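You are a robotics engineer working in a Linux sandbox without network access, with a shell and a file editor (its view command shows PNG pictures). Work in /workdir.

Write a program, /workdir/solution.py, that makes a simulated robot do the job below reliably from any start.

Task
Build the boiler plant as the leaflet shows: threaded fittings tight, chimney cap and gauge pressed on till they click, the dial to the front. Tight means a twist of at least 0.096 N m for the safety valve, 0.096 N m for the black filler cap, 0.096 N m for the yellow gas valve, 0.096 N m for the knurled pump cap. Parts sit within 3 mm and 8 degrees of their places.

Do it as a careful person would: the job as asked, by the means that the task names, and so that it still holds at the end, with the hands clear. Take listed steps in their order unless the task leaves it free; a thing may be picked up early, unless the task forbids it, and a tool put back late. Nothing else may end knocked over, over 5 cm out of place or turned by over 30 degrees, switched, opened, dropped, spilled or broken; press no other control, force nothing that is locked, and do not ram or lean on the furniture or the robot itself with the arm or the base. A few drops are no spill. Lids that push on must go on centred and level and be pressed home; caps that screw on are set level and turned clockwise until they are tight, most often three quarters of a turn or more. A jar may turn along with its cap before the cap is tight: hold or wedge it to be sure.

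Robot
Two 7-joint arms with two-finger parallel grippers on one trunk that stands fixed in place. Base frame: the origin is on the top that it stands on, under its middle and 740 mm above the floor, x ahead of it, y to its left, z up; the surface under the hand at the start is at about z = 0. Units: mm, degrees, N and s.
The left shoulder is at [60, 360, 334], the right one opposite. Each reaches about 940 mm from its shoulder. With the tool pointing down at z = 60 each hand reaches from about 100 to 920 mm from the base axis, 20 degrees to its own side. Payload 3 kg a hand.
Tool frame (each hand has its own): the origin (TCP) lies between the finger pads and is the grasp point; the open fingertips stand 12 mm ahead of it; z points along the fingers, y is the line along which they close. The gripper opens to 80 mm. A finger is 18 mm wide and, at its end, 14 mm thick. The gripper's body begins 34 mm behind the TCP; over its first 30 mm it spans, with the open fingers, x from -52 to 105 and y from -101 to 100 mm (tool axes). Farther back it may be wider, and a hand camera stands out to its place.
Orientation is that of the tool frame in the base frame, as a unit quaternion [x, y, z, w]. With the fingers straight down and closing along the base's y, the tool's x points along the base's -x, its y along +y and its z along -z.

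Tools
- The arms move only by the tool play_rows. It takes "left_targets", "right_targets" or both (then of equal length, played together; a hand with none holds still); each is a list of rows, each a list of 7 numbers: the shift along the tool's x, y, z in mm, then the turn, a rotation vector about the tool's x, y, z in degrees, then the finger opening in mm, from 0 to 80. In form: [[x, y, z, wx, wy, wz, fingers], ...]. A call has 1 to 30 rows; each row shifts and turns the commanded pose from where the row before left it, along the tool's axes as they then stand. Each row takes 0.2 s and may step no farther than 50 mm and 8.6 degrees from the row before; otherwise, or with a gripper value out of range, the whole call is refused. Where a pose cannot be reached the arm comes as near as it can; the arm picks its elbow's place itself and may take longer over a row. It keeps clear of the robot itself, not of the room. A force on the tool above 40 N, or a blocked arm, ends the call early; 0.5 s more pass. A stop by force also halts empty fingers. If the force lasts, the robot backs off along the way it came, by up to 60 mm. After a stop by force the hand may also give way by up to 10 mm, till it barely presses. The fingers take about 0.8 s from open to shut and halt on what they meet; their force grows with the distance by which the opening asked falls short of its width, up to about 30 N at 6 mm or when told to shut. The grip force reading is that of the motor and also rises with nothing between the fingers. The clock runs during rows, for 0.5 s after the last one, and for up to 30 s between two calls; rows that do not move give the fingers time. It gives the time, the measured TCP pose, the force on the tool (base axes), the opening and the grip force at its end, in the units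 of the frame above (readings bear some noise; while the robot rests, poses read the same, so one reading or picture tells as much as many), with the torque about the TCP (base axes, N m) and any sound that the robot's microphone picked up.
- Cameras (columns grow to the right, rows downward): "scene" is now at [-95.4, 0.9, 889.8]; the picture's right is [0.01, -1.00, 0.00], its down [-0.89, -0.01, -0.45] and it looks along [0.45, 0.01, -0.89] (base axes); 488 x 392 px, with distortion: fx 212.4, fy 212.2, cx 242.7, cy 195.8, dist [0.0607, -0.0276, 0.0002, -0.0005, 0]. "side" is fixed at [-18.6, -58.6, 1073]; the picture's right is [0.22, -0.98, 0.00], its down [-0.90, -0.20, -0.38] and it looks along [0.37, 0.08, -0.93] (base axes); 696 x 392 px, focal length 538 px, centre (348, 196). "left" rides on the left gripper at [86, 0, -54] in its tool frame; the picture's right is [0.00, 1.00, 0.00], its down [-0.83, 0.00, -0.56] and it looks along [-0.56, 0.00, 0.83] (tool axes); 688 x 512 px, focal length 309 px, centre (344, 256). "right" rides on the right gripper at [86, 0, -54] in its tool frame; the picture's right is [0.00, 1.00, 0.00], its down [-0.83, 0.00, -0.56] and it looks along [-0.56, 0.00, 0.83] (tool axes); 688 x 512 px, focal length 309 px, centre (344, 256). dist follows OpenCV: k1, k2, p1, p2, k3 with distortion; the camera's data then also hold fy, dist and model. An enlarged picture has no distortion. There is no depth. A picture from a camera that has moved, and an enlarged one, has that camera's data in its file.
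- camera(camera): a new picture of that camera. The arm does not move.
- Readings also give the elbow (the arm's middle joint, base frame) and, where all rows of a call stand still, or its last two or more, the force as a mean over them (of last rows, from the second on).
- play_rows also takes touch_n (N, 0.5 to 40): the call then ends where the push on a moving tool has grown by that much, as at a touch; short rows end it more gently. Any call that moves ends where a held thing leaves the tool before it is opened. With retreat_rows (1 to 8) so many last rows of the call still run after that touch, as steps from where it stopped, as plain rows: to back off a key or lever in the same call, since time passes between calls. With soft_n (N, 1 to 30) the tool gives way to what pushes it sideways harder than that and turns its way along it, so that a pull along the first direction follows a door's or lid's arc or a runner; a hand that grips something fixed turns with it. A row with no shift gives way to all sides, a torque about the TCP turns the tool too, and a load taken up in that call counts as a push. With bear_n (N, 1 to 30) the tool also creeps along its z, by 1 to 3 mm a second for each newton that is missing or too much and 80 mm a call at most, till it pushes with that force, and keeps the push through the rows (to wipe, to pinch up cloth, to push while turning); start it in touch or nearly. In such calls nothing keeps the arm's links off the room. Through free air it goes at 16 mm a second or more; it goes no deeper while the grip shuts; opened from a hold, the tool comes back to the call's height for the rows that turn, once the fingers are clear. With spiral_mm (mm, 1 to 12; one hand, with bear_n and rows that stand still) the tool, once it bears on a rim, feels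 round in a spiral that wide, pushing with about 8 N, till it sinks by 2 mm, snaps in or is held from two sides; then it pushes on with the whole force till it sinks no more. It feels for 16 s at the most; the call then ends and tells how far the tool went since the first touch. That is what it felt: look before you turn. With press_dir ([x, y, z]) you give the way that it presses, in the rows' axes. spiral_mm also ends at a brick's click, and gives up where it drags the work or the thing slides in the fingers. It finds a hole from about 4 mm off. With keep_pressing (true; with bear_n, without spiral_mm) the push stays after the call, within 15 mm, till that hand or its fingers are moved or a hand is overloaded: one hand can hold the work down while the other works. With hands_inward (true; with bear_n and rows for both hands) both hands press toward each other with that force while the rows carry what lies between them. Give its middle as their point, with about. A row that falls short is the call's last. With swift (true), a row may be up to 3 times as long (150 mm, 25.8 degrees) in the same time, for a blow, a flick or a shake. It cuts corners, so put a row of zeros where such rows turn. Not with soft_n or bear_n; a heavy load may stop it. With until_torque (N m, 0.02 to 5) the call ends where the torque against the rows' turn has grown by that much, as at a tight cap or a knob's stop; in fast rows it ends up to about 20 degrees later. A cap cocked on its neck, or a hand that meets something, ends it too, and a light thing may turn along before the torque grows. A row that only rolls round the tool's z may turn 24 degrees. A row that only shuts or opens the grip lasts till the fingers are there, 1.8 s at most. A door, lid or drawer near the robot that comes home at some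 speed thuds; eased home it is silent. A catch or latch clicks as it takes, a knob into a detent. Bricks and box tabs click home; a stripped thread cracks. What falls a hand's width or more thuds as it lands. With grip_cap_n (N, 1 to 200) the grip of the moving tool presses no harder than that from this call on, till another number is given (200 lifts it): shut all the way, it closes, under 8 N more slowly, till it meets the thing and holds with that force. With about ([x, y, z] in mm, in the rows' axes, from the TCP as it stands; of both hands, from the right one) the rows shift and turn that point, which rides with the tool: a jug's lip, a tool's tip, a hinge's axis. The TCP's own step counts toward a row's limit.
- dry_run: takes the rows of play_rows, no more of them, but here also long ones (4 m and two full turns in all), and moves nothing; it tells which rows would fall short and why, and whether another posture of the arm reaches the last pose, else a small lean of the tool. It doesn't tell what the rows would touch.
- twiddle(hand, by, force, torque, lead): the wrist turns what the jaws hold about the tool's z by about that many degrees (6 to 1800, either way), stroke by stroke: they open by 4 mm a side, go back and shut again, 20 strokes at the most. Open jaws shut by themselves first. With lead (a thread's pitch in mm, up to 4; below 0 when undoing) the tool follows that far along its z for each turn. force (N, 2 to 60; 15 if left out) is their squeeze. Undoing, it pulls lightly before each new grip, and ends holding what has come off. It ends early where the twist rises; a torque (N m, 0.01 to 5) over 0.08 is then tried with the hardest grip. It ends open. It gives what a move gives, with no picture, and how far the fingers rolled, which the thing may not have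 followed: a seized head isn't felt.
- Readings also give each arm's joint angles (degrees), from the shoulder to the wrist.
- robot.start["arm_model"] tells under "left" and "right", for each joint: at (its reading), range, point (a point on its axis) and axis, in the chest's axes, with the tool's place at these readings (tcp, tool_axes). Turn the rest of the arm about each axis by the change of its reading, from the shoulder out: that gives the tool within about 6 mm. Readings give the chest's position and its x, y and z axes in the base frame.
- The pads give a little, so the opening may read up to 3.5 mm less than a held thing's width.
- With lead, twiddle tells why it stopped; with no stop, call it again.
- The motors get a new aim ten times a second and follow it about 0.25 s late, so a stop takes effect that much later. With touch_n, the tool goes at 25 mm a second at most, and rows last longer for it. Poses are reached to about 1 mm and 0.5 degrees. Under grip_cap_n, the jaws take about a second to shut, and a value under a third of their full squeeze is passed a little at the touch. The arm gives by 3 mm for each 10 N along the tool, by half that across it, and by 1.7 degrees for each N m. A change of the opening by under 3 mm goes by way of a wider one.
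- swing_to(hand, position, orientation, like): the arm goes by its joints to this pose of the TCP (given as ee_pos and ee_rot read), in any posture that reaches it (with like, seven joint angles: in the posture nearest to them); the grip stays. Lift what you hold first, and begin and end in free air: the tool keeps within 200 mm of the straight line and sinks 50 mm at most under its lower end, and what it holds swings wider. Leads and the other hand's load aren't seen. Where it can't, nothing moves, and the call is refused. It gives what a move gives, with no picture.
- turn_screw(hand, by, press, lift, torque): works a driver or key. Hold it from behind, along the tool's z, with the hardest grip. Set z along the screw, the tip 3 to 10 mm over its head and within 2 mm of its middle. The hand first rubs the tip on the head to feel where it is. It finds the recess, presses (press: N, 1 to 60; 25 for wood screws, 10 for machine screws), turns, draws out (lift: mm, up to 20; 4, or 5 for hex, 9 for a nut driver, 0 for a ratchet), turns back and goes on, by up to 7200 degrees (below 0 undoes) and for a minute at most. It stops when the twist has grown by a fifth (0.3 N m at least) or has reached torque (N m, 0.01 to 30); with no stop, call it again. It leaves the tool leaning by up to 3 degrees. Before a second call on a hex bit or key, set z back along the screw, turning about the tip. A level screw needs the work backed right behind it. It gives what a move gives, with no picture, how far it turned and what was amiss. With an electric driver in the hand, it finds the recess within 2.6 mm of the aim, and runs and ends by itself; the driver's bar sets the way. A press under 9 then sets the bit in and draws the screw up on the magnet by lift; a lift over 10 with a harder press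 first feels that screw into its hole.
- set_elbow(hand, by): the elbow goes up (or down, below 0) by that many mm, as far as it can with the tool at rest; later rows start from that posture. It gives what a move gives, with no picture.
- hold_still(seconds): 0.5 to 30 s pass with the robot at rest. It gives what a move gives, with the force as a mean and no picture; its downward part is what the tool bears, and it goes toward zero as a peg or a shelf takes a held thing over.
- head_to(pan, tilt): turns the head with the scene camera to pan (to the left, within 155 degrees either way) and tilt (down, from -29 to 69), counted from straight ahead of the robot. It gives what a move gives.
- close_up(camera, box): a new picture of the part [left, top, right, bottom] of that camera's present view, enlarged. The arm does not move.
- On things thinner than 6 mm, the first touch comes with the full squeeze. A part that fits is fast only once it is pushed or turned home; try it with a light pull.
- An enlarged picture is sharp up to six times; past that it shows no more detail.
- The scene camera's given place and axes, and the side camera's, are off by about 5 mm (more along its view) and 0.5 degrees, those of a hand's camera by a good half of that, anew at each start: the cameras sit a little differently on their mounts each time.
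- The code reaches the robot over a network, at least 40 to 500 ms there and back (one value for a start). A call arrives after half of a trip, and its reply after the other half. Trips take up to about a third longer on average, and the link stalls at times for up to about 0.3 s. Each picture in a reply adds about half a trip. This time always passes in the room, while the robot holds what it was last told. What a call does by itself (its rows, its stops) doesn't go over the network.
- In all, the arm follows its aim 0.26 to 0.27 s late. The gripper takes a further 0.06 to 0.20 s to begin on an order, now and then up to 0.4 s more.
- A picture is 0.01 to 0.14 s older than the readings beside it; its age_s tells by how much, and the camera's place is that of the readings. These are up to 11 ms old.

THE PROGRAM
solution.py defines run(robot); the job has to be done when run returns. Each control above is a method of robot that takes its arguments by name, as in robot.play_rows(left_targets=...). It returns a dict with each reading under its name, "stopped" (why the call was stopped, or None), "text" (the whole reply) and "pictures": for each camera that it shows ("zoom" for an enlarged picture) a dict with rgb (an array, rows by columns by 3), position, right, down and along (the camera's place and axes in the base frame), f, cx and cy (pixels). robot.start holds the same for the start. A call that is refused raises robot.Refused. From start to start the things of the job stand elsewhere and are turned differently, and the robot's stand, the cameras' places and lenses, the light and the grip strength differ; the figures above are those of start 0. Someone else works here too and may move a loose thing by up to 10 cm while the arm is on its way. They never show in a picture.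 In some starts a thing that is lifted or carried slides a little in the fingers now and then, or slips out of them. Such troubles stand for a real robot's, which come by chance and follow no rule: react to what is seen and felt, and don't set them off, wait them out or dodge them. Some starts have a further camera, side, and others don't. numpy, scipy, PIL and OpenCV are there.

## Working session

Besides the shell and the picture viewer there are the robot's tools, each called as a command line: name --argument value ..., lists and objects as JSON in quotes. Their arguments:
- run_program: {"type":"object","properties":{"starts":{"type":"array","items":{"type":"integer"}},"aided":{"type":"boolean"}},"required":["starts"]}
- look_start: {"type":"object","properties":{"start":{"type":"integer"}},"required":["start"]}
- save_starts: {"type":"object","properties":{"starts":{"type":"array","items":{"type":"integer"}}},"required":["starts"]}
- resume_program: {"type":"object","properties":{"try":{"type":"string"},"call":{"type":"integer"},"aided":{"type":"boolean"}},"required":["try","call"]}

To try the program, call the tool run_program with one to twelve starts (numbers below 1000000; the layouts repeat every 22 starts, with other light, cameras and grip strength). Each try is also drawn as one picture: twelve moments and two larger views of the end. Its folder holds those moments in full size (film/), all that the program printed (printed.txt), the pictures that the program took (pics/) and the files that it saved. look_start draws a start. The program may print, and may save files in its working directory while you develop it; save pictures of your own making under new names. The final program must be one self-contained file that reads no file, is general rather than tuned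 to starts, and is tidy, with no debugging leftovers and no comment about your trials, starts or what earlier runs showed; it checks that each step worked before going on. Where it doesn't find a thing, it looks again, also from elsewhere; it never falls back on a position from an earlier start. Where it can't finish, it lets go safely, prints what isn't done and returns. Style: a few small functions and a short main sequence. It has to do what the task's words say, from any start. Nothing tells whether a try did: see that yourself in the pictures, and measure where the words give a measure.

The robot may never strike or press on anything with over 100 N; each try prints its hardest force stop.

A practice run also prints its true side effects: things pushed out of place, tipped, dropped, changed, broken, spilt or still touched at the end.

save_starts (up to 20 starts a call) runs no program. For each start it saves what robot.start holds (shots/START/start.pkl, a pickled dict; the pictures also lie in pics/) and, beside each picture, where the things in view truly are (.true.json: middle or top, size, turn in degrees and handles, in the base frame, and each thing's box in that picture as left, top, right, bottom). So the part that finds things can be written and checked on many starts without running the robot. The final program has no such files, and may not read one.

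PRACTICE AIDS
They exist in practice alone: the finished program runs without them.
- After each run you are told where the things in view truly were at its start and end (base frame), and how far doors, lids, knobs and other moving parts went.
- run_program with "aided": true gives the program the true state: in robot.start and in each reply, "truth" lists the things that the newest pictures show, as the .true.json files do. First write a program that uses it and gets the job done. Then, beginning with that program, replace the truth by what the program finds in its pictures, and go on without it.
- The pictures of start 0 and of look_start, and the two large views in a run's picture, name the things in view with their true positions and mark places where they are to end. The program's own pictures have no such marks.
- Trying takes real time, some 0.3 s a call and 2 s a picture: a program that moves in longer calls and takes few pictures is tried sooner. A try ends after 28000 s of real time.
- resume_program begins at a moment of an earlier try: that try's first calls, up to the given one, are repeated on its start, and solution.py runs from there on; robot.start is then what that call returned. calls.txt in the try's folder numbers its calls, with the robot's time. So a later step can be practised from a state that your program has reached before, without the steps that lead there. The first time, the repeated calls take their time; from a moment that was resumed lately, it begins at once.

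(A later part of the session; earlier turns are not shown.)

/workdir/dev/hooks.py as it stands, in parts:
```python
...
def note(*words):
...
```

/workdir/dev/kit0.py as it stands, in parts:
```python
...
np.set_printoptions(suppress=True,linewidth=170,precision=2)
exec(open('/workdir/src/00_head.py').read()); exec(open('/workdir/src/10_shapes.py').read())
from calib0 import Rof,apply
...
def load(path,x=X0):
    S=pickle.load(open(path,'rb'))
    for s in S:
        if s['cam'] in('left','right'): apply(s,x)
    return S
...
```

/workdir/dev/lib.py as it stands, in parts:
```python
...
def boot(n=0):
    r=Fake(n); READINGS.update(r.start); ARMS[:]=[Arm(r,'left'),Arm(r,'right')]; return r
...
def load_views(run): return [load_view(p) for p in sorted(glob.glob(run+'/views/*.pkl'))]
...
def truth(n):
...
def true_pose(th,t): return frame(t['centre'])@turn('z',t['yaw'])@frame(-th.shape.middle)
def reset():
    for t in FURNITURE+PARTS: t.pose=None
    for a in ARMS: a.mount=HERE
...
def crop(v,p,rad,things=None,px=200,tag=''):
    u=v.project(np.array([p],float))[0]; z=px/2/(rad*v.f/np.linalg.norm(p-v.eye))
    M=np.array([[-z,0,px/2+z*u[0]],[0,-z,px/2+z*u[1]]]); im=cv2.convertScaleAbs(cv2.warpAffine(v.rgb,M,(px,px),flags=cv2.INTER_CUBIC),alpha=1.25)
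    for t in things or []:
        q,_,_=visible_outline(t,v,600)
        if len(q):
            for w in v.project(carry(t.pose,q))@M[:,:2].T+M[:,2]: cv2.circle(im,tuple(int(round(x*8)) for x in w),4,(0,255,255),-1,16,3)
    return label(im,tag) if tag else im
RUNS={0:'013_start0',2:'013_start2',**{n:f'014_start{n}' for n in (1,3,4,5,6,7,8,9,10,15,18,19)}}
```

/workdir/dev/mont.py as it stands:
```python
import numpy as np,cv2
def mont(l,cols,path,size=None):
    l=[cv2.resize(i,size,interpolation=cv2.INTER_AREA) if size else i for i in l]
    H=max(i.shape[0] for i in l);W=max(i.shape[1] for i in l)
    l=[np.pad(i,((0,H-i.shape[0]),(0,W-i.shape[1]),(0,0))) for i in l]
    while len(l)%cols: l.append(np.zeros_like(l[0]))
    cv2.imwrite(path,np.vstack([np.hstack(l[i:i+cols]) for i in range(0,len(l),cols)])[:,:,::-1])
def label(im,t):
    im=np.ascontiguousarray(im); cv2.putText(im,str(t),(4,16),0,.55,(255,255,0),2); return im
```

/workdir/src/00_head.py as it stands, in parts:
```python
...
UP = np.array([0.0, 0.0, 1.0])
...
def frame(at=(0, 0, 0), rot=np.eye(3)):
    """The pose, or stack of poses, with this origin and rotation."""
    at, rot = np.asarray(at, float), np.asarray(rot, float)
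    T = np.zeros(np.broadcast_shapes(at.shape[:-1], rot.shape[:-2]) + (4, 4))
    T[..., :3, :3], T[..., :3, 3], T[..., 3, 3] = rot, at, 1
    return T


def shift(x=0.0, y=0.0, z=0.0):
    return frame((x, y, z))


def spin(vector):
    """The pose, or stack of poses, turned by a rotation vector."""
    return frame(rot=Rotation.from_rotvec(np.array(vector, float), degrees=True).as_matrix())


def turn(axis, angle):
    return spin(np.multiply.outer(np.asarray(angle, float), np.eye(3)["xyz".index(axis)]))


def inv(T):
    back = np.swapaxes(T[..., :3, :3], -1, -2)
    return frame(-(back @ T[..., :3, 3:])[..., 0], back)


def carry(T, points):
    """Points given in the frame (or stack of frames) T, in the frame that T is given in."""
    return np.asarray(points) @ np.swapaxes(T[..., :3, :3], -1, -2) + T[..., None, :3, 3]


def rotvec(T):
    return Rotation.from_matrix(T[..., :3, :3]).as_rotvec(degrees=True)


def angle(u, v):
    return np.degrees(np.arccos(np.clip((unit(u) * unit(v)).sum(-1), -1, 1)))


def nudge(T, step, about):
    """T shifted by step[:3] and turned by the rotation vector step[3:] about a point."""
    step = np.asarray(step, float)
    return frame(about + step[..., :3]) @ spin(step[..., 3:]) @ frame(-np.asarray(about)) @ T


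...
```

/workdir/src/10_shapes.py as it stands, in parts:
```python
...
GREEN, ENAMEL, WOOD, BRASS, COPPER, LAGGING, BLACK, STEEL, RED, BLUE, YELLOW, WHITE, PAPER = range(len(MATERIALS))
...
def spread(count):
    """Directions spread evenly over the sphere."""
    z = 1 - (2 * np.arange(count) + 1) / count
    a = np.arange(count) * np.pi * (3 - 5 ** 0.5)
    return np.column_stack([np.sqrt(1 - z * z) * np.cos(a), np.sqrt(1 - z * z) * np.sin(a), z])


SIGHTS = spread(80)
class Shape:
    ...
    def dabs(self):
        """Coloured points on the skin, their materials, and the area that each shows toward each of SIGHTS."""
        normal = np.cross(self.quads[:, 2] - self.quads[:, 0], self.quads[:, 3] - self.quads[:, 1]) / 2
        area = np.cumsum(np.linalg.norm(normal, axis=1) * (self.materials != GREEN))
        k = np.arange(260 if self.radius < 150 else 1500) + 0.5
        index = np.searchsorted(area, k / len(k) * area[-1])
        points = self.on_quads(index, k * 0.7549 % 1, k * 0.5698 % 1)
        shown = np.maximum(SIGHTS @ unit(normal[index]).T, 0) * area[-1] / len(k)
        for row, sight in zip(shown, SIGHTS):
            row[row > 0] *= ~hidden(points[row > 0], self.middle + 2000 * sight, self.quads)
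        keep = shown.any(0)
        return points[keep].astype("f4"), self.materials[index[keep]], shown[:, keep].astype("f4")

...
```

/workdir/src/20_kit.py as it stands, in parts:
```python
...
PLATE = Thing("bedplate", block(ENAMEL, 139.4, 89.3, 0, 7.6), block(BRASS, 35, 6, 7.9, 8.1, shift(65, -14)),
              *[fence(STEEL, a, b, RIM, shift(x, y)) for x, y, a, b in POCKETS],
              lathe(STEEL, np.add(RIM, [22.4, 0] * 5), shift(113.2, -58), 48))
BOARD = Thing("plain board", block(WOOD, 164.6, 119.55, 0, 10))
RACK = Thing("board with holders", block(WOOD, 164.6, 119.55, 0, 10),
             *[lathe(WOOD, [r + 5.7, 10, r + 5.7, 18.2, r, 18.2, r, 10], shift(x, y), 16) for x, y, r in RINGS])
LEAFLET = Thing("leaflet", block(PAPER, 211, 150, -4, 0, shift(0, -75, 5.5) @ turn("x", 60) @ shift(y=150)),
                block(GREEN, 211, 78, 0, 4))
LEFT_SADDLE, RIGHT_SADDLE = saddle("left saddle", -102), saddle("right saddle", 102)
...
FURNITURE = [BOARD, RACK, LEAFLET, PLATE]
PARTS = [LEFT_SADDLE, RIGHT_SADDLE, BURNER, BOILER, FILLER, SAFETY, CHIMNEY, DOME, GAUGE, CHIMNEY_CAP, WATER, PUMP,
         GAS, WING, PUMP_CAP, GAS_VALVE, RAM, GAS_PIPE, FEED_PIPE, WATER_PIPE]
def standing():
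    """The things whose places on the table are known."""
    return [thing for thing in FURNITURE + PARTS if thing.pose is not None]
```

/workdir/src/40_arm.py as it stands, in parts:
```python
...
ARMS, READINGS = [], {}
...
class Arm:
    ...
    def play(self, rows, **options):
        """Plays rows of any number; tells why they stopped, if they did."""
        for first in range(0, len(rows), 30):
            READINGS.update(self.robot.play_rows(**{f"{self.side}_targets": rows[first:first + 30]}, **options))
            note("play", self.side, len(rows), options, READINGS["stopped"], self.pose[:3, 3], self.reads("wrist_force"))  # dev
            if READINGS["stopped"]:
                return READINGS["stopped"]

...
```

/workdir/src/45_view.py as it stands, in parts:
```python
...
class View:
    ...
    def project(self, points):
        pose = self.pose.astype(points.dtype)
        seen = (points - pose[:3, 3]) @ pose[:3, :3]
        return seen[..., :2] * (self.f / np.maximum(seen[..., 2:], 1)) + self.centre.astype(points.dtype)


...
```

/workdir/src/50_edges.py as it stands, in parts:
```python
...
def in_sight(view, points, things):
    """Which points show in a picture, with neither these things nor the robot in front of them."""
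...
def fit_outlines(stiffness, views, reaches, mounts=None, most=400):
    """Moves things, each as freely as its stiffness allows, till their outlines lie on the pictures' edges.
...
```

View /workdir/tmp/a.png

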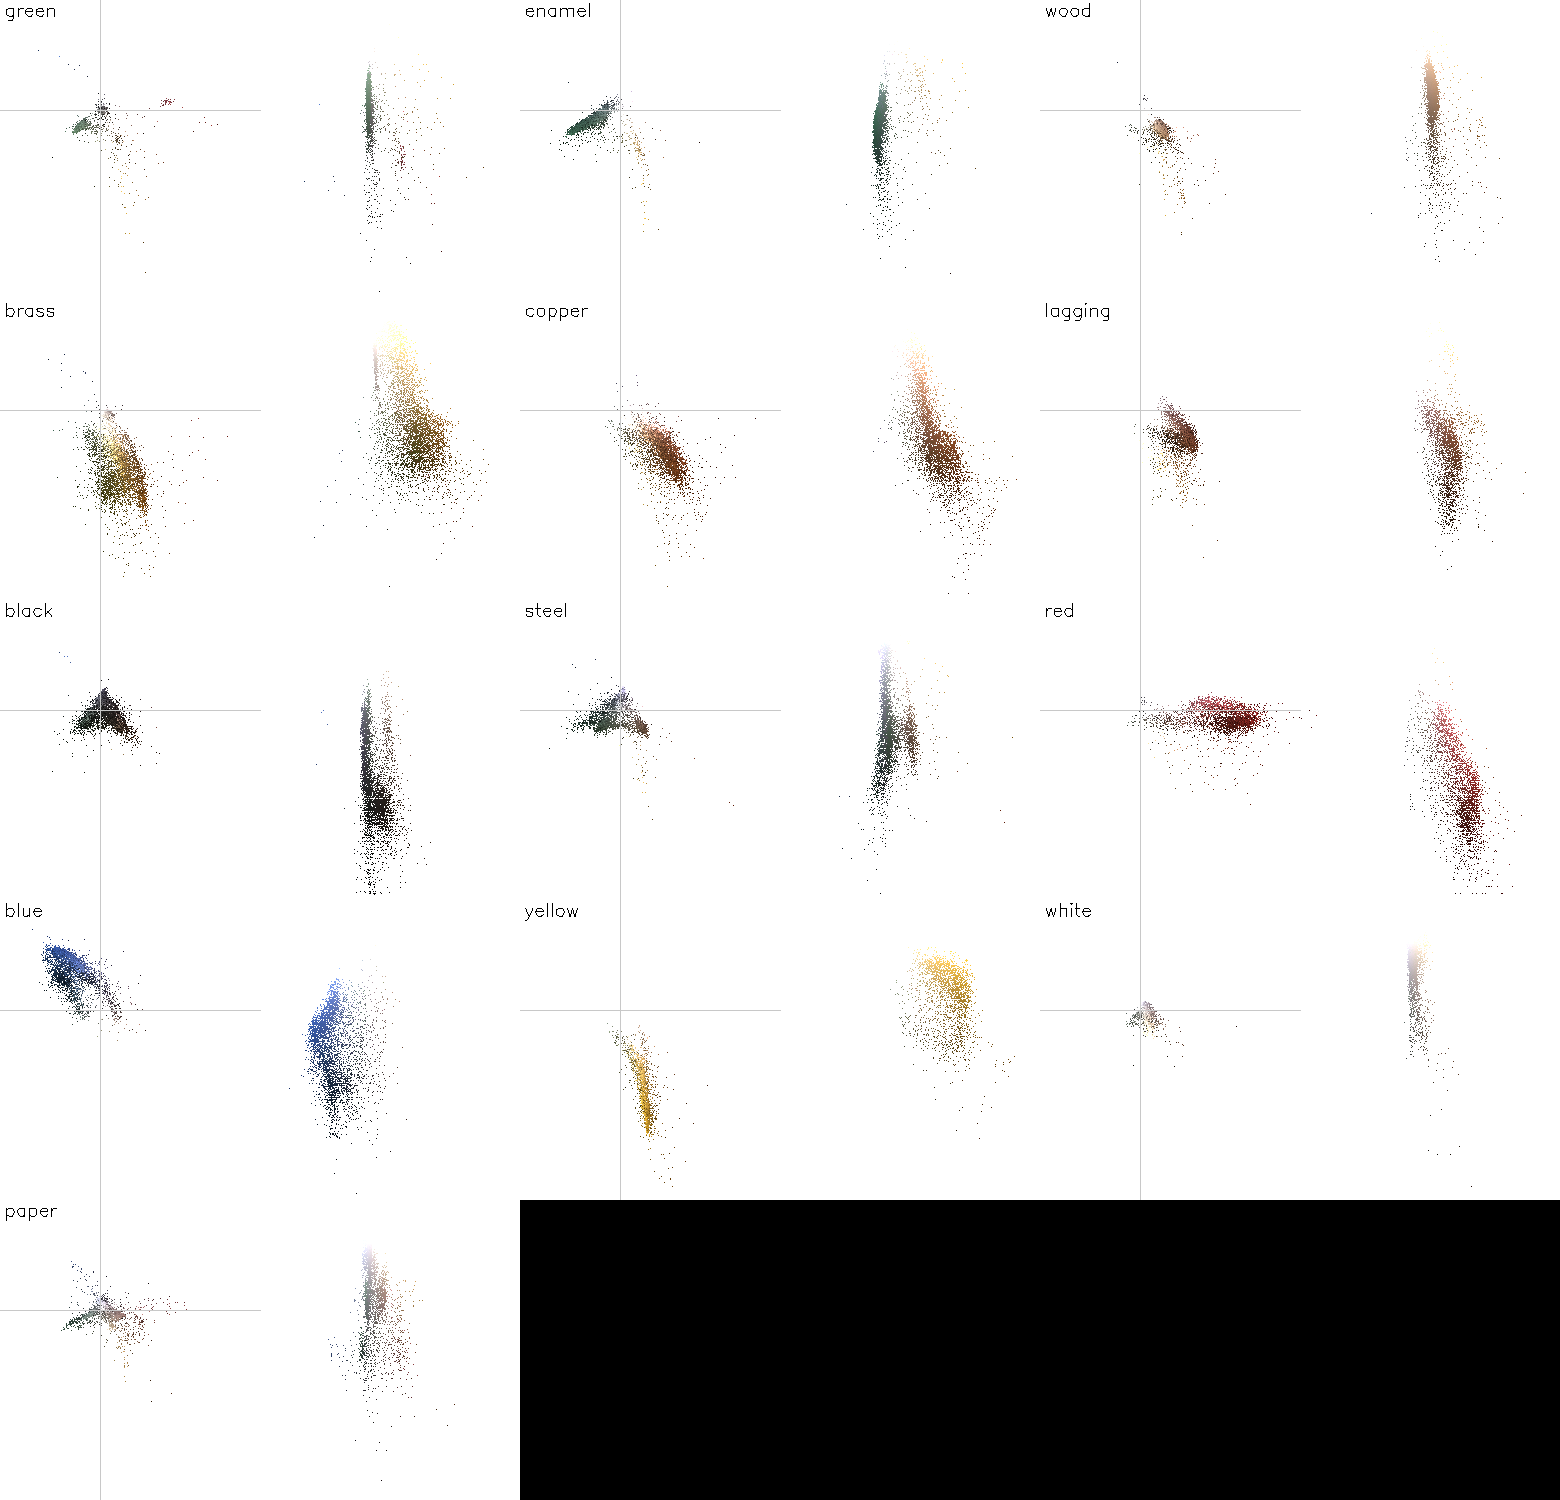

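```bash
cd /workdir; export OMP_NUM_THREADS=1 OPENBLAS_NUM_THREADS=1
python3 - <<'EOF'
exec(open('/workdir/dev/lib.py').read())
boot(0); D=np.concatenate([np.load(f) for f in glob.glob('data/col_true*.npy')]); o=[]
for n in (0,1,3,4,5,6,7,8,9,10):
    V=load_views('runs/'+RUNS[n]); g=np.median(D[(D[:,4]==n)&(D[:,5]==1)&(D[:,3]==0),:3],axis=0)
    for v in V:
        if v.side=='right':
            L=np.log(v.rgb[170:].reshape(-1,3)*(np.array([80,96,82])/g)+12)*100; F=np.c_[L[:,0]-L[:,1],L[:,2]-L[:,1],L[:,1]]
            k=(F[:,0]>45)&(F[:,1]>-8)
            if k.sum()>20000: o.append(F[k][::50])
o=np.concatenate(o); print(np.percentile(o,[2,16,50,84,98],axis=0))
EOF
cat > src/55_colours.py <<'EOF'


# ---------------------------------------------------------------- finding things by their colours

# Each material as a mixture. A term holds its share, then the means and the spreads of
# log(red / green), log(blue / green) and log(green), in hundredths, with the table's green made TABLE_GREEN.
TABLE_GREEN = np.array([80, 96, 82])
PALETTE = {
    GREEN: [(95, -17, -14, 469, 4, 4, 17), (5, -17, -14, 430, 5, 5, 30), (30, 65, 6, 405, 5, 4, 15)],
    ENAMEL: [(5, -25, -14, 388, 9, 9, 28), (61, -35, -14, 440, 6, 4, 15), (34, -19, -5, 454, 5, 5, 19)],
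    WOOD: [(3, 19, -21, 400, 7, 5, 28), (10, 21, -18, 449, 4, 5, 27), (87, 19, -17, 482, 4, 4, 17)],
    BRASS: [(55, 22, -67, 423, 14, 15, 23), (8, -2, -40, 423, 7, 10, 27), (28, 18, -48, 478, 6, 12, 34),
            (9, 8, -25, 540, 4, 13, 15)],
    COPPER: [(5, 59, -65, 362, 7, 14, 25), (34, 48, -50, 403, 7, 9, 20), (33, 36, -36, 419, 10, 8, 20),
             (23, 33, -28, 467, 6, 6, 30), (5, 20, -15, 535, 8, 8, 15)],
    LAGGING: [(78, 42, -26, 402, 6, 8, 29), (22, 30, -8, 444, 6, 8, 17)],
    BLACK: [(29, 10, -6, 354, 7, 7, 18), (30, -8, -7, 345, 7, 7, 30), (10, 19, -13, 355, 6, 8, 30),
            (31, 2, 9, 413, 4, 5, 30)],
    STEEL: [(25, 0, 6, 457, 5, 6, 28), (25, 1, 6, 521, 4, 6, 25), (25, -14, -10, 415, 7, 5, 25),
            (25, 22, -16, 425, 6, 5, 25)],
    RED: [(65, 87, -9, 351, 13, 7, 28), (25, 67, 3, 425, 12, 5, 23), (10, 40, 5, 460, 12, 6, 25)],
    BLUE: [(46, -22, 28, 391, 15, 11, 34), (31, -35, 49, 428, 7, 6, 20), (22, -20, 41, 460, 5, 5, 18)],
    YELLOW: [(15, 23, -75, 430, 9, 23, 17), (55, 24, -87, 481, 4, 13, 22), (30, 18, -55, 502, 5, 11, 16)],
    WHITE: [(30, 0, -2, 480, 7, 6, 20), (70, 4, 0, 516, 4, 5, 16)],
    PAPER: [(100, 3, 2, 500, 6, 6, 30)],
}
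HUE_LOW, HUE_STEP, HUE_COUNT = np.array([-60, -120, 260]), np.array([4, 4, 14]), np.array([45, 48, 22])
ON_TABLE, ON_PLATE, ON_BOARD, ON_ANY, COVERED = range(5)
BENCH = np.array([[90, -640], [680, 680]])


def gain_table():
    """For each material, background and colour: from 1 where the colour speaks for the material to -1 against."""
    hues = HUE_LOW + (np.indices(HUE_COUNT).reshape(3, -1).T + 0.5) * HUE_STEP
    like = np.array([sum(t[0] * np.exp(-0.5 * (((hues - t[1:4]) / t[4:]) ** 2).sum(1)) / np.prod(t[4:])
                         for t in PALETTE[m]) for m in range(len(PALETTE))])
    ground = np.stack([*like[:3], like[:3].max(0)])
    gains = np.zeros((len(like), 5, len(hues)), "f4")
    for m, own in enumerate(like):
        rival = np.delete(like, [GREEN, ENAMEL, WOOD, PAPER, m], 0).max(0)
        gains[m, :4] = (own - ground - 0.15 * rival) / (own + ground + 0.3 * rival + 1e-5)
    return gains.reshape(len(like), -1)


GAINS = gain_table()


def bench_grid(spacing, low=BENCH[0], high=BENCH[1], z=0):
    x, y = np.meshgrid(*(np.arange(a, b, spacing) for a, b in zip(low, high)), indexing="ij")
    return np.stack([x, y, np.full(x.shape, z)], -1).astype("f4")


def pixels(view, points):
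    """Each point's pixel, by its number; what falls outside goes to the picture's rim."""
    u, v = np.moveaxis(view.project(points) + np.float32(0.5), -1, 0)
    high, wide = view.rgb.shape[:2]
    return v.clip(0, high - 1).astype(np.int32) * wide + u.clip(0, wide - 1).astype(np.int32)


def balance_colours(views):
    """Sets each camera's colour gains so that the table has its usual green."""
    for arm in ARMS:
        rgb = np.concatenate([v.rgb.reshape(-1, 3)[pixels(v, bench_grid(15))] for v in views if v.arm is arm]).reshape(-1, 3)
        red, green, blue = rgb.T.astype(float)
        arm.gains = TABLE_GREEN / np.median(rgb[(green > 1.02 * red) & (green > 1.05 * blue) & (green < 1.4 * red)], axis=0)


def cover(view, bodies, balls=()):
    """Takes the pixels that these bodies and balls fill out of a picture's colours."""
    mask = np.zeros(view.rgb.shape[:2], np.uint8)
    for shape, pose in bodies:
        quads = shape.quads[shape.materials > WOOD]
        for quad in view.project(carry(pose, quads)).clip(-2e4, 2e4).round().astype(np.int32):
            cv2.fillConvexPoly(mask, quad, 1)
    for ball in balls:
        rim = ball[:3] + ball[3] * SIGHTS
        if carry(inv(view.pose), rim)[:, 2].min() > 10:
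            cv2.fillConvexPoly(mask, cv2.convexHull(view.project(rim).clip(-2e4, 2e4).astype(np.int32)), 1)
    size = 2 * int(1.2 + view.f / 350) + 1
    view.colours[cv2.dilate(mask, np.ones((size, size), np.uint8)).ravel() > 0] = COVERED * HUE_COUNT.prod()


def read_colours(view, known):
    """Notes each pixel's colour and background, leaving out the robot, the known things and the room beyond."""
    tone = np.log(np.minimum(view.rgb * view.arm.gains.astype("f4"), 255) + 12) * 100
    hue = np.stack([tone[..., 0] - tone[..., 1], tone[..., 2] - tone[..., 1], tone[..., 1]])
    bins = [((h - low) / step).astype(np.int32) for h, low, step in zip(hue, HUE_LOW.tolist(), HUE_STEP.tolist())]
    corner = BENCH[0] - 130
    plan = np.full(np.ptp(BENCH, axis=0)[::-1] + [200, 140], ON_TABLE, np.uint8)
    for margin in (7, -7):
        for thing, ground in ((BOARD, ON_BOARD), (RACK, ON_BOARD), (PLATE, ON_PLATE)):
            if thing in known:
                box = (thing.shape.corners.max(0) + margin) * [(1, 1, 0), (-1, 1, 0), (-1, -1, 0), (1, -1, 0)]
                cv2.fillConvexPoly(plan, (carry(thing.pose, box)[:, :2] - corner).astype(np.int32),
                                   ON_ANY if margin > 0 else ground)
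    lens = np.array([[view.f, 0, view.centre[0]], [0, view.f, view.centre[1]], [0, 0, 1]])
    ground = cv2.warpPerspective(plan, lens @ (inv(view.pose) @ shift(*corner, 6))[:3, [0, 1, 3]], view.rgb.shape[1::-1],
                                 flags=cv2.INTER_NEAREST, borderValue=COVERED)
    ground[[0, -1]] = ground[:, [0, -1]] = COVERED
    view.colours = (ground.astype(np.int32) * HUE_COUNT.prod() + np.ravel_multi_index(bins, HUE_COUNT, "clip")).astype(np.int32).ravel()
    cover(view, view.robot_parts + [(thing.shape, thing.pose) for thing in known], view.arm_balls)


def best_views(point, views, count=7):
    """The pictures that show the surroundings of a point best."""
    around = (point + 15 * spread(12)).astype("f4")
    worth = [np.mean(v.colours[pixels(v, around)] < COVERED * HUE_COUNT.prod()) ** 2 * v.f / np.linalg.norm(point - v.eye)
             for v in views]
    return [views[k] for k in np.argsort(worth)[::-1][:count] if worth[k] > 0.2 * max(worth)]


def explained(thing, poses, views, every=1):
    """How much of a picture (square mm, on average) each pose of a thing accounts for by its colours."""
    points, materials, shown = thing.shape.dabs
    points, materials, shown = points[::every], materials[::every], shown[:, ::every]
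    moved, back, total = carry(poses.astype("f4"), points), inv(poses), np.zeros(len(poses))
    for view in views:
        sight = np.argmax((carry(back, [view.eye])[:, 0] - thing.shape.middle) @ SIGHTS.T, axis=1)
        total += (GAINS[materials, view.colours[pixels(view, moved)]] * shown[sight]).sum(1)
    return total * every / max(len(views), 1)


def improve(thing, poses, views, spreads, rounds=9):
    """Each of these poses moved, by trial, to where the thing accounts for more; and for how much it does."""
    chance, weights = np.random.default_rng(0), np.log(11 / np.arange(1, 11))
    for size in np.geomspace(1, 0.15, rounds):
        steps = chance.normal(size=(len(poses), 25, 6)) * spreads * size
        steps, middles = np.concatenate([steps, -steps], 1), carry(poses, [thing.shape.middle])
        tried = nudge(poses.repeat(50, 0), steps.reshape(-1, 6), middles[:, 0].repeat(50, 0))
        best = np.argsort(-explained(thing, tried, views, 2).reshape(-1, 50), axis=1)[:, :10, None]
        poses = nudge(poses, weights @ np.take_along_axis(steps, best, 1) / weights.sum(), middles[:, 0])
    return poses, explained(thing, poses, views)


def likely_spots(thing, views, low, high, count):
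    """The spots between two corners where the pictures agree best on a thing's colours."""
    _, materials, shown = thing.shape.dabs
    shares = np.bincount(materials, shown[SIGHTS[:, 2] > 0].sum(0), len(GAINS))
    gain, spacing = GAINS[shares > 0.12 * shares.max()].clip(-0.3).max(0), 3 + thing.shape.radius / 15
    grid = np.stack([bench_grid(spacing, low, high, z) for z in thing.shape.middle[2] * np.array([0.6, 1, 1.4]) + [0, 5, 10]])
    colours = np.array([view.colours[pixels(view, grid)] for view in views])
    votes = gain[colours].sum(0) / ((colours < COVERED * HUE_COUNT.prod()).sum(0) + 0.15 * len(views))
    blur = np.sqrt(shown.sum(1).mean()) / 4 / spacing
    votes, spots = np.max([cv2.GaussianBlur(layer, (0, 0), blur) for layer in votes], axis=0), []
    for _ in range(count):
        spots.append(grid[1].reshape(-1, 3)[votes.argmax()])
        votes[np.linalg.norm(grid[1] - spots[-1], axis=2) < 10 + 0.6 * thing.shape.radius] = -1
    return spots


def resting_poses(thing, spot):
    """For each way that a thing may lie near a spot, poses at all headings."""
    sides = spin([(0, 0, 0), (180, 0, 0), (0, 90, 0), (90, 0, 0), (0, -90, 0), (-90, 0, 0)])
    sides = sides[:1 if thing in FURNITURE else {1: 6, 2: 4}.get(len(thing.twins), 3)]
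    reach = 2 + thing.shape.radius / 10
    steps = frame([(x, y, z) for x in (-reach, 0, reach) for y in (-reach, 0, reach) for z in ((0,) if thing in FURNITURE else (0, 9))])
    for side in sides @ frame(-thing.shape.middle):
        level = shift(*spot[:2], -carry(side, thing.shape.corners)[:, 2].min())
        yield (steps[:, None] @ level @ turn("z", range(0, 360, 15)) @ side).reshape(-1, 4, 4)


def candidates(thing, views, low=BENCH[0], high=BENCH[1]):
    """Poses of a thing at the spot where it accounts for most, best first, and that amount."""
    tried = []
    for spot in likely_spots(thing, views, low, high, 4):
        near, starts = best_views(spot, views), []
        for poses in resting_poses(thing, spot):
            amounts = explained(thing, poses, near[:5], 4)
            starts.append((amounts.max(), poses[amounts.argmax()]))
        tried.append((sorted(starts, key=lambda start: -start[0])[:3], near))
    best, found = max(starts[0][0] for starts, _ in tried), []
    size = 2 + thing.shape.radius / 15
    spreads = [size, size, 0, 0, 0, 8] if thing in FURNITURE else [size, size, 3, 12, 12, 12]
    for starts, near in tried:
        if starts[0][0] >= best - 0.5 * abs(best):
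            found.append((*improve(thing, np.array([pose for _, pose in starts]), near, spreads), near))
    poses, amounts, near = max(found, key=lambda each: each[1].max())
    flips = spin([(0, 0, 180), (180, 0, 0), (0, 180, 0)])[:1 if thing in FURNITURE else 3]
    flipped = poses[amounts.argmax()] @ frame(thing.shape.middle) @ flips @ frame(-thing.shape.middle)
    poses, amounts = map(np.concatenate, zip((poses, amounts), improve(thing, flipped, near, spreads)))
    return poses[np.argsort(-amounts)], amounts.max()


def same_pose(thing, A, B):
    """How far (mm) the thing's corners lie from one pose to the other, allowing for its symmetry."""
    points = thing.shape.corners[::len(thing.shape.corners) // 40 + 1]
    return np.linalg.norm(carry(A @ thing.twins, points) - carry(B, points), axis=2).max(1).min()


def choose(thing, poses, views, reaches=(4, 2.5, 1.5), stiffness=LOOSE):
    """Gives a thing the pose, grown from one of these, that edges and colours bear out best; returns how well."""
    near, results = best_views(carry(poses[0], [thing.shape.middle])[0], views), []
    amounts = explained(thing, poses, near)
    for k, pose in enumerate(poses):
        if k == 0 or amounts[k] > 0.75 * amounts[0] and all(same_pose(thing, pose, p) > 5 for p in poses[:k]):
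            thing.pose = pose
            edges = fit_outlines({thing: stiffness}, near, reaches, most=200)[thing]
            colours = explained(thing, thing.pose[None], near)[0] / thing.shape.dabs[2].sum(1).mean()
            results.append((edges + 0.5 * colours + 0.02 * thing.pose[2, 2], edges, colours, thing.pose))
    _, edges, colours, thing.pose = max(results, key=lambda result: result[0])
    note("  choose", thing.name, thing.middle, "tilt %.0f" % angle(thing.pose[:3, 2], UP), " | ".join("%.2f %.2f t%.0f" % (r[1], r[2], angle(r[3][:3, 2], UP)) for r in results))  # dev
    return edges, colours


def find_furniture(views):
    """Finds the boards, the leaflet and the bedplate, and by them how the cameras sit on their mounts."""
    balance_colours(views)
    for thing in FURNITURE:
        thing.pose = None
    for view in views:
        read_colours(view, [])
    first = candidates(BOARD, views)[0][0]
    middle = first[:2, 3]
    sides = [(BENCH[0], [BENCH[1, 0], middle[1] - 250]), ([BENCH[0, 0], middle[1] + 250], BENCH[1])]
    boards = [first, candidates(BOARD, views, *sides[int(middle[1] < 0)])[0][0]]
    PLATE.pose, LEAFLET.pose = candidates(PLATE, views)[0][0], candidates(LEAFLET, views)[0][0]
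    BOARD.pose, RACK.pose = boards
    fit_outlines(dict.fromkeys([BOARD, RACK, PLATE], FLAT), views, [14, 8, 4], play(4, 4, 0.4, 0.4), 200)
    results, boards = [], [BOARD.pose, RACK.pose]
    for k, flip in itertools.product((0, 1), (0, 180)):
        BOARD.pose, RACK.pose = boards[1 - k], boards[k] @ turn("z", flip)
        plain = fit_outlines({BOARD: FLAT, RACK: FLAT}, views, [3], most=200)
        results.append((sum(plain.values()), BOARD.pose, RACK.pose))
    note("racks", [round(r[0], 2) for r in results])  # dev
    _, BOARD.pose, RACK.pose = max(results, key=lambda result: result[0])
    choose(PLATE, PLATE.pose @ turn("z", [0, 180]), views, (8, 4, 2), FLAT)
    fit_outlines({LEAFLET: FLAT}, views, [25, 12, 5])


def find_parts(parts, views, low=BENCH[0], high=BENCH[1]):
    """Finds parts in the pictures; the one that accounts for most always takes its pixels first."""
    for part in parts:
        part.pose = None
    for view in views:
        read_colours(view, standing())
    hopes, guesses = {part: part.shape.dabs[2].sum(1).max() for part in parts}, {}
    while hopes:
        part = max(hopes, key=hopes.get)
        poses = guesses.get(part)
        if poses is None or explained(part, poses[:1], best_views(carry(poses[0], [part.shape.middle])[0], views))[0] < hopes[part] - 0.15 * abs(hopes[part]):
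            guesses[part] = poses = candidates(part, views, low, high)[0]
            hopes[part] = explained(part, poses[:1], best_views(carry(poses[0], [part.shape.middle])[0], views))[0]
            continue
        del hopes[part]
        part.trust = choose(part, poses, views)
        for view in views:
            cover(view, [(part.shape, part.pose)])
EOF
python3 - <<'EOF'
p='/workdir/src/00_head.py'; s=open(p).read()
open(p,'w').write(s)
p='/workdir/src/10_shapes.py'; s=open(p).read()
s=s.replace("k = np.arange(260 if self.radius < 150 else 1500) + 0.5","k = np.arange(260 if self.radius < 150 else 900) + 0.5")
open(p,'w').write(s)
EOF
cat > dev/p4.py <<'EOF'
exec(open('/workdir/dev/lib.py').read())
boot(0); QUIET='-v' not in sys.argv
for n in map(int,[a for a in sys.argv[1:] if a!='-v']):
    reset(); V=load_views('/workdir/runs/'+RUNS[n]); tr=truth(n); t0=time.process_time()
    find_furniture(V[:6]); t1=time.process_time()
    s=fit_outlines(dict.fromkeys([BOARD,RACK,PLATE],FLAT),V,[5,3,2],play(3,3,.3,.3),200)
    print(n,'%.1fs'%(t1-t0),*['%s %.0f %.2f;'%(t.pose[:2,3].round(),rotvec(t.pose)[2],s.get(t,0)) for t in FURNITURE])
    find_parts(PARTS,V); print('  %.1fs'%(time.process_time()-t1),end=' ')
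    if LEFT_SADDLE in tr and np.linalg.norm(LEFT_SADDLE.middle-tr[LEFT_SADDLE]['centre'])>30: LEFT_SADDLE.pose,RIGHT_SADDLE.pose=RIGHT_SADDLE.pose,LEFT_SADDLE.pose
    ims=[]
    for t in PARTS:
        tilt=angle(t.pose[:3,2],UP); e=''
        if t in tr:
            d=np.linalg.norm(t.middle-tr[t]['centre']); dt=abs(tilt-tr[t]['tilt']); dy=same_pose(t,t.pose,true_pose(t,tr[t])) if tr[t]['tilt']<3 else 0
            if d>3 or dt>5 or dy>6: e='%s d%.0f t%.0f/%.0f y%.0f;'%(t.name,d,tilt,tr[t]['tilt'],dy); print(e,end=' ')
        for v in V: pass
        vs=sorted([v for v in V if in_sight(v,t.middle[None]+[[0,0,5],[9,9,0],[-9,-9,0]],[]).all()],key=lambda v:np.linalg.norm(v.eye-t.middle))
        ims.append(crop(vs[0],t.middle,t.shape.radius*1.15+3,[t],190,'%s %.2f %.2f'%(('!' if e else '')+t.name[:7],*t.trust)) if vs else np.zeros((190,190,3),'u1'))
    print(); mont(ims,10,f'/workdir/tmp/f{n}.png')
    pickle.dump(({t.name:t.pose for t in standing()},[a.mount for a in ARMS]),open(f'/workdir/data/found{n}.pkl','wb'))
EOF
python3 dev/p4.py 1 -v
```

```text
[[ 54.46   2.26 384.42]
 [ 59.53   5.   399.21]
 [ 61.45   6.58 411.09]
 [ 63.44   8.13 420.69]
 [ 69.99   9.68 429.42]]
racks [np.float64(0.28), np.float64(0.49), np.float64(0.67), np.float64(0.67)]
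  choose bedplate [379.91 -50.16   6.85] tilt 0 0.46 0.78 t0
1 1.5s [ 375. -351.] -168 0.58; [368. 204.] 163 0.06; [439. 566.] -0 0.00; [380. -50.] -90 0.47;
  choose boiler [480.07 272.77  46.84] tilt 0 0.36 0.64 t0
  choose pump [405.38 302.99  34.98] tilt 0 0.42 0.57 t0 | 0.29 0.61 t0
  choose gas tank [223.3  198.12  29.54] tilt 114 0.14 0.52 t114 | 0.11 0.43 t18 | 0.14 0.50 t117 | 0.11 0.46 t87 | 0.07 0.43 t106
  choose water tank [214.17 284.07  34.6 ] tilt 1 0.43 0.73 t1 | 0.19 0.66 t160 | 0.16 0.60 t153 | 0.14 0.65 t83 | 0.44 0.62 t176
  choose left saddle [167.3  594.81  23.94] tilt 8 0.07 0.74 t22 | 0.08 0.68 t176 | 0.05 0.76 t55 | 0.07 0.73 t23 | 0.08 0.79 t161 | 0.09 0.77 t8
  choose right saddle [368.36 141.42  21.5 ] tilt 179 0.45 0.67 t1 | 0.48 0.72 t179
  choose chimney [244.33 -46.72   8.94] tilt 92 0.22 0.88 t92 | 0.20 0.85 t97 | 0.15 0.82 t61 | 0.16 0.84 t78 | 0.09 0.77 t43 | 0.15 0.71 t136
  choose dome [ 395.25 -209.08   18.69] tilt 24 0.14 0.62 t169 | 0.25 0.53 t76 | 0.29 0.60 t18 | 0.17 0.64 t160 | 0.29 0.67 t24 | 0.27 0.68 t39
  choose gauge [331.65 333.38  20.41] tilt 82 0.11 0.54 t88 | 0.11 0.54 t82
  choose pump cap [ 302.97 -334.68   22.99] tilt 69 0.18 0.70 t69 | 0.18 0.68 t114 | 0.16 0.68 t112 | 0.16 0.67 t129 | 0.17 0.43 t23
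  choose white pipe [350.08 258.93  19.67] tilt 5 0.11 0.48 t5 | 0.10 0.52 t5 | 0.10 0.36 t158
  choose gas valve [ 464.31 -133.54   23.84] tilt 1 0.40 0.91 t1
  choose chimney cap [ 271.62 -464.81   16.81] tilt 4 0.45 0.59 t4 | 0.35 0.50 t173 | 0.37 0.58 t173
  choose filler cap [271.57 138.68  12.86] tilt 12 0.16 0.88 t12 | 0.11 0.93 t17 | 0.14 0.85 t61
  choose safety valve [ 341.92 -451.28   24.01] tilt 16 0.14 0.54 t161 | 0.12 0.55 t16 | 0.12 0.53 t18 | 0.11 0.51 t8
  choose pump ram [407.06 120.36   9.38] tilt 108 0.06 0.49 t116 | 0.07 0.55 t108
  choose wing valve [357.51  98.3   10.02] tilt 77 0.05 1.04 t77 | 0.04 1.02 t100 | 0.05 0.98 t58 | 0.04 0.93 t130
  choose yellow pipe [ 191.1  -183.43   21.05] tilt 1 0.36 0.60 t1
  choose burner [652.72 124.29  35.27] tilt 52 0.04 0.03 t52
  choose blue pipe [ 595.25 -392.82   21.19] tilt 0 0.33 0.73 t0
  20.3s left saddle d12 t179/0 y58; right saddle d645 t8/0 y653; burner d361 t52/0 y487; safety valve d73 t16/0 y75; chimney d192 t92/0 y209; dome d6 t24/90 y0; gas tank d15 t114/0 y78; wing valve d292 t77/0 y301; pump ram d329 t108/0 y332; white pipe d247 t5/68 y0; 
```

```bash
cd /workdir; export OMP_NUM_THREADS=1 OPENBLAS_NUM_THREADS=1
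python3 - <<'EOF'
p='/workdir/src/55_colours.py'; s=open(p).read()
s=s.replace("(30, 65, 6, 405, 5, 4, 15)","(30, 62, 6, 410, 4, 3, 13)")
s=s.replace("rival = np.delete(like, [GREEN, ENAMEL, WOOD, PAPER, m], 0).max(0)","rival = np.delete(like, [GREEN, ENAMEL, WOOD, PAPER, m], 0).max(0) * (m not in (ENAMEL, WOOD, PAPER))")
s=s.replace("BENCH = np.array([[90, -640], [680, 680]])","BENCH = np.array([[70, -680], [760, 760]])")
s=s.replace('''    corner = BENCH[0] - 130
    plan = np.full(np.ptp(BENCH, axis=0)[::-1] + [200, 140], ON_TABLE, np.uint8)
''','''    corner = BENCH[0] - [120, 0]
    plan = np.full((BENCH[1] - corner)[::-1], ON_TABLE, np.uint8)
''')
s=s.replace("flags=cv2.INTER_NEAREST, borderValue=COVERED)","flags=cv2.INTER_NEAREST, borderValue=COVERED if known else ON_TABLE)")
s=s.replace('''def cover(view''','''def find_bench(views):
    """Draws in the far and the side edges of the region searched to those of the green table."""
    grid = bench_grid(5)
    colours = np.array([view.colours[pixels(view, grid)] for view in views])
    green = (GAINS[GREEN, colours + HUE_COUNT.prod() * ON_BOARD * (colours < HUE_COUNT.prod())] > 0.5).sum(0) > 1
    for axis in (0, 1):
        on = np.moveaxis(grid, axis, 0)[green.mean(1 - axis) > 0.1, 0, axis]
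        BENCH[:, axis] = on[0], on[-1] - 5


def cover(view''')
s=s.replace('''    fit_outlines({LEAFLET: FLAT}, views, [25, 12, 5])
''','''    fit_outlines({LEAFLET: FLAT}, views, [25, 12, 5])
    find_bench(views)
    note("bench", BENCH.ravel())  # dev
''')
open(p,'w').write(s)
s=open('/workdir/dev/lib.py').read().replace("def reset():","def reset():\n    BENCH[:]=[[70,-680],[760,760]]"); open('/workdir/dev/lib.py','w').write(s)
EOF
cat > dev/p5.py <<'EOF'
exec(open('/workdir/dev/lib.py').read())
boot(0)
for n in RUNS:
    reset(); V=load_views('/workdir/runs/'+RUNS[n]); t0=time.process_time(); QUIET=True
    find_furniture(V[:6]); t1=time.process_time()
    s=fit_outlines(dict.fromkeys([BOARD,RACK,PLATE],FLAT),V,[5,3,2],play(3,3,.3,.3),200)
    print(n,'%.1fs'%(t1-t0),*['%s %.0f %.2f;'%(t.pose[:2,3].round(),rotvec(t.pose)[2],s.get(t,0)) for t in FURNITURE],BENCH.ravel())
EOF
python3 dev/p5.py
```

```text
0 2.0s [375. 299.] 12 0.49; [ 374. -301.] 12 0.45; [710.  94.] -124 0.00; [380.  -1.] -90 0.47; [  70 -680  720  530]
2 1.3s [366. 420.] 17 0.55; [ 375. -200.] 12 0.48; [-29. 753.] 50 0.00; [ 372. -189.] -163 0.07; [  70 -680  720  635]
1 1.6s [375. 250.] -168 0.42; [ 375. -351.] 12 0.45; [218. 567.] -0 0.00; [380. -50.] -90 0.46; [  70 -680  720  485]
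3 1.5s [ 381. -356.] 11 0.56; [374. 268.] 14 0.11; [485. 620.] -19 0.00; [379. -49.] -90 0.49; [  70 -680  720  485]
4 1.6s [375. 307.] 9 0.52; [ 368. -309.] 9 0.45; [ -3. 717.] 22 0.00; [380.  -0.] -90 0.48; [  70 -680  720  530]
5 1.6s [374. 399.] -168 0.49; [ 374. -209.] 10 0.46; [285. 726.] 8 0.00; [ 393. -176.] 11 0.10; [  70 -680  720  630]
6 1.5s [370. 354.] -167 0.45; [ 374. -251.] 12 0.48; [325. 719.] 46 0.00; [380.  49.] -90 0.46; [  70 -680  720  580]
7 1.7s [374. 351.] -168 0.56; [ 375. -249.] 12 0.42; [ 41. 676.] -5 0.00; [380.  51.] -90 0.50; [  70 -680  720  585]
8 1.7s [375. 250.] 12 0.53; [ 376. -351.] 12 0.47; [162. 585.] 21 0.00; [380. -50.] -90 0.49; [  70 -680  720  485]
9 1.6s [375. 451.] -168 0.45; [ 375. -150.] 12 0.45; [430. 765.] 1 0.00; [380. 151.] -90 0.46; [  70 -680  720  685]
10 1.6s [375. 350.] -168 0.50; [ 376. -251.] 12 0.50; [  3. 698.] 31 0.00; [380.  50.] -90 0.52; [  70 -680  720  580]
15 1.6s [374. 250.] 12 0.49; [ 372. -356.] 13 0.47; [487. 613.] -17 0.00; [380. -50.] -90 0.48; [  70 -680  720  480]
18 1.5s [ 375. -149.] -168 0.64; [368. 440.] 18 0.08; [238. 773.] 9 0.00; [330. 159.] 170 0.51; [  70 -680  720  685]
19 1.6s [ 375. -351.] 12 0.58; [344. 235.] -111 0.05; [145. 619.] 37 0.00; [339. -80.] -0 0.47; [  70 -680  720  485]
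```

```bash
cd /workdir; export OMP_NUM_THREADS=1 OPENBLAS_NUM_THREADS=1
python3 - <<'EOF'
p='/workdir/src/55_colours.py'; s=open(p).read()
a=s.index("def find_furniture"); b=s.index("def find_parts")
s=s[:a]+'''def flat_pose(thing, views, away_from=None):
    """The pose, flat on the table, in which a big thing accounts for most in all the pictures."""
    spots = bench_grid(55, BENCH[0] + 90, BENCH[1] - 60).reshape(-1, 3)
    if away_from is not None:
        spots = spots[np.linalg.norm(spots - away_from, axis=1) > 260]
    poses = (frame(spots)[:, None] @ turn("z", range(0, 360, 20))).reshape(-1, 4, 4)
    poses = poses[np.argsort(-explained(thing, poses, views, 8))[:8]]
    poses, amounts = improve(thing, poses, views, [25, 25, 0, 0, 0, 10], 12)
    return poses[amounts.argmax()]


def find_plate(views):
    for view in views:
        read_colours(view, [BOARD, RACK])
    return choose(PLATE, flat_pose(PLATE, views) @ turn("z", [0, 180]), views, (10, 5, 2.5), FLAT)


def find_furniture(views):
    """Finds the boards, the leaflet and the bedplate, and by them how the cameras sit on their mounts."""
    balance_colours(views)
    for view in views:
        read_colours(view, [])
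    find_bench(views)
    LEAFLET.pose, BOARD.pose = flat_pose(LEAFLET, views), flat_pose(BOARD, views)
    RACK.pose = flat_pose(BOARD, views, BOARD.middle)
    fit_outlines(dict.fromkeys([BOARD, RACK], FLAT), views, [16, 8, 4], play(4, 4, 0.4, 0.4), 200)
    results, boards = [], [BOARD.pose, RACK.pose]
    for k, flip in itertools.product((0, 1), (0, 180)):
        BOARD.pose, RACK.pose = boards[1 - k], boards[k] @ turn("z", flip)
        results.append((sum(fit_outlines({BOARD: FLAT, RACK: FLAT}, views, [3]).values()), BOARD.pose, RACK.pose))
    note("racks", [round(r[0], 2) for r in results], "bench", BENCH.ravel())  # dev
    _, BOARD.pose, RACK.pose = max(results, key=lambda result: result[0])
    find_plate(views)
    return fit_outlines(dict.fromkeys(FURNITURE, FLAT), views, [12, 6, 3])


'''+s[b:]
s=s.replace('''    sides = sides[:1 if thing in FURNITURE else {1: 6, 2: 4}.get(len(thing.twins), 3)]''','''    sides = sides[:{1: 6, 2: 4}.get(len(thing.twins), 3)]''')
s=s.replace("for z in ((0,) if thing in FURNITURE else (0, 9))])","for z in (0, 9)])")
s=s.replace("spreads = [size, size, 0, 0, 0, 8] if thing in FURNITURE else [size, size, 3, 12, 12, 12]","spreads = [size, size, 3, 12, 12, 12]")
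s=s.replace("[:1 if thing in FURNITURE else 3]","")
s=s.replace("borderValue=COVERED if known else ON_TABLE)","borderValue=COVERED if LEAFLET in known else ON_TABLE)")
s=s.replace("amounts[k] > 0.75 * amounts[0]","amounts[k] > 0.6 * amounts[0]")
open(p,'w').write(s)
EOF
sed -i 's/find_furniture(V\[:6\]); t1/s0=find_furniture(V[:6]); t1/; s/s.get(t,0))/s.get(t,s0[t]))/' dev/p5.py; python3 dev/p5.py
```

```text
0 4.0s [375. 299.] 12 0.49; [ 374. -301.] 12 0.45; [669.   3.] -76 0.08; [380.  -1.] -90 0.47; [  70 -680  715  525]
2 3.7s [366. 419.] 17 0.56; [ 375. -200.] 12 0.48; [640. 146.] -83 0.08; [254. 100.] 22 0.48; [  70 -680  715  635]
1 3.6s [375. 250.] -168 0.43; [ 375. -351.] 12 0.44; [667. -25.] -73 0.06; [380. -50.] -90 0.46; [  70 -680  725  485]
3 3.7s [381. 260.] -170 0.56; [ 381. -356.] 11 0.44; [326. 569.] 0 0.15; [379. -49.] -90 0.50; [  70 -680  715  480]
4 3.7s [375. 307.] 9 0.52; [ 368. -309.] 9 0.45; [635.  45.] -103 0.09; [380.  -0.] -90 0.48; [  70 -680  720  530]
5 3.7s [374. 399.] 12 0.49; [ 374. -209.] 10 0.46; [310. 715.] 0 0.18; [320.  84.] -15 0.49; [  70 -680  720  630]
6 3.6s [370. 354.] -167 0.45; [ 374. -251.] 12 0.48; [427. 665.] -0 0.18; [380.  49.] -90 0.46; [  70 -680  715  580]
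7 3.6s [374. 351.] -168 0.56; [ 375. -249.] 12 0.42; [325. 668.] 0 0.19; [380.  51.] -90 0.50; [  70 -680  715  580]
8 3.5s [375. 250.] -168 0.54; [ 376. -351.] 12 0.47; [296. 568.] 0 0.15; [380. -50.] -90 0.50; [  70 -680  720  480]
9 3.6s [356. 447.] -168 0.33; [ 375. -150.] 12 0.45; [648. 143.] -101 0.11; [380. 150.] -90 0.46; [  70 -680  715  675]
10 3.6s [375. 350.] -168 0.50; [ 376. -251.] 12 0.50; [642.  82.] -106 0.07; [380.  50.] -90 0.52; [  70 -680  715  575]
15 3.4s [374. 250.] -168 0.49; [ 372. -356.] 13 0.48; [299. 566.] 0 0.13; [380. -50.] -90 0.49; [  70 -680  715  480]
18 3.2s [373. 451.] -168 0.52; [ 375. -149.] 12 0.48; [609. 152.] -90 0.36; [330. 159.] 170 0.52; [  70 -680  725  690]
19 2.9s [ 375. -351.] 12 0.58; [359. 256.] 10 0.22; [289. 568.] 0 0.15; [339. -80.] -0 0.48; [  70 -680  720  490]
```

```bash
cd /workdir; export OMP_NUM_THREADS=1 OPENBLAS_NUM_THREADS=1
cat > dev/gm.py <<'EOF'
def gainmap(v,m):
    g=GAINS[m][v.colours].reshape(v.rgb.shape[:2]); im=np.stack([np.clip(-g,0,1)*160,np.clip(g,0,1)*255,(v.colours.reshape(g.shape)>=COVERED*HUE_COUNT.prod())*120],-1)
    return (im*.75+v.rgb*.25).astype('u1')
EOF
cat dev/gm.py >> dev/lib.py
python3 - <<'EOF'
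exec(open('/workdir/dev/lib.py').read())
boot(0); V=load_views('runs/'+RUNS[9])[:6]; balance_colours(V)
for v in V: read_colours(v,[])
P=np.array([shift(608,150,0)@turn('z',-90),shift(648,143,0)@turn('z',-101),shift(330,765,0)])
print([explained(LEAFLET,P,[v]).round() for v in V])
mont([gainmap(v,PAPER)[::-1,::-1] for v in V]+[gainmap(v,WOOD)[::-1,::-1] for v in V[:3]],3,'tmp/a.png',(516,384))
EOF
```

```text
[array([81719., 84747.,   850.]), array([20275., 10374., 63267.]), array([65130., 55400.,     0.]), array([5858., 5180.,    0.]), array([  7033.,   4417., 100697.]), array([0., 0., 0.])]
```

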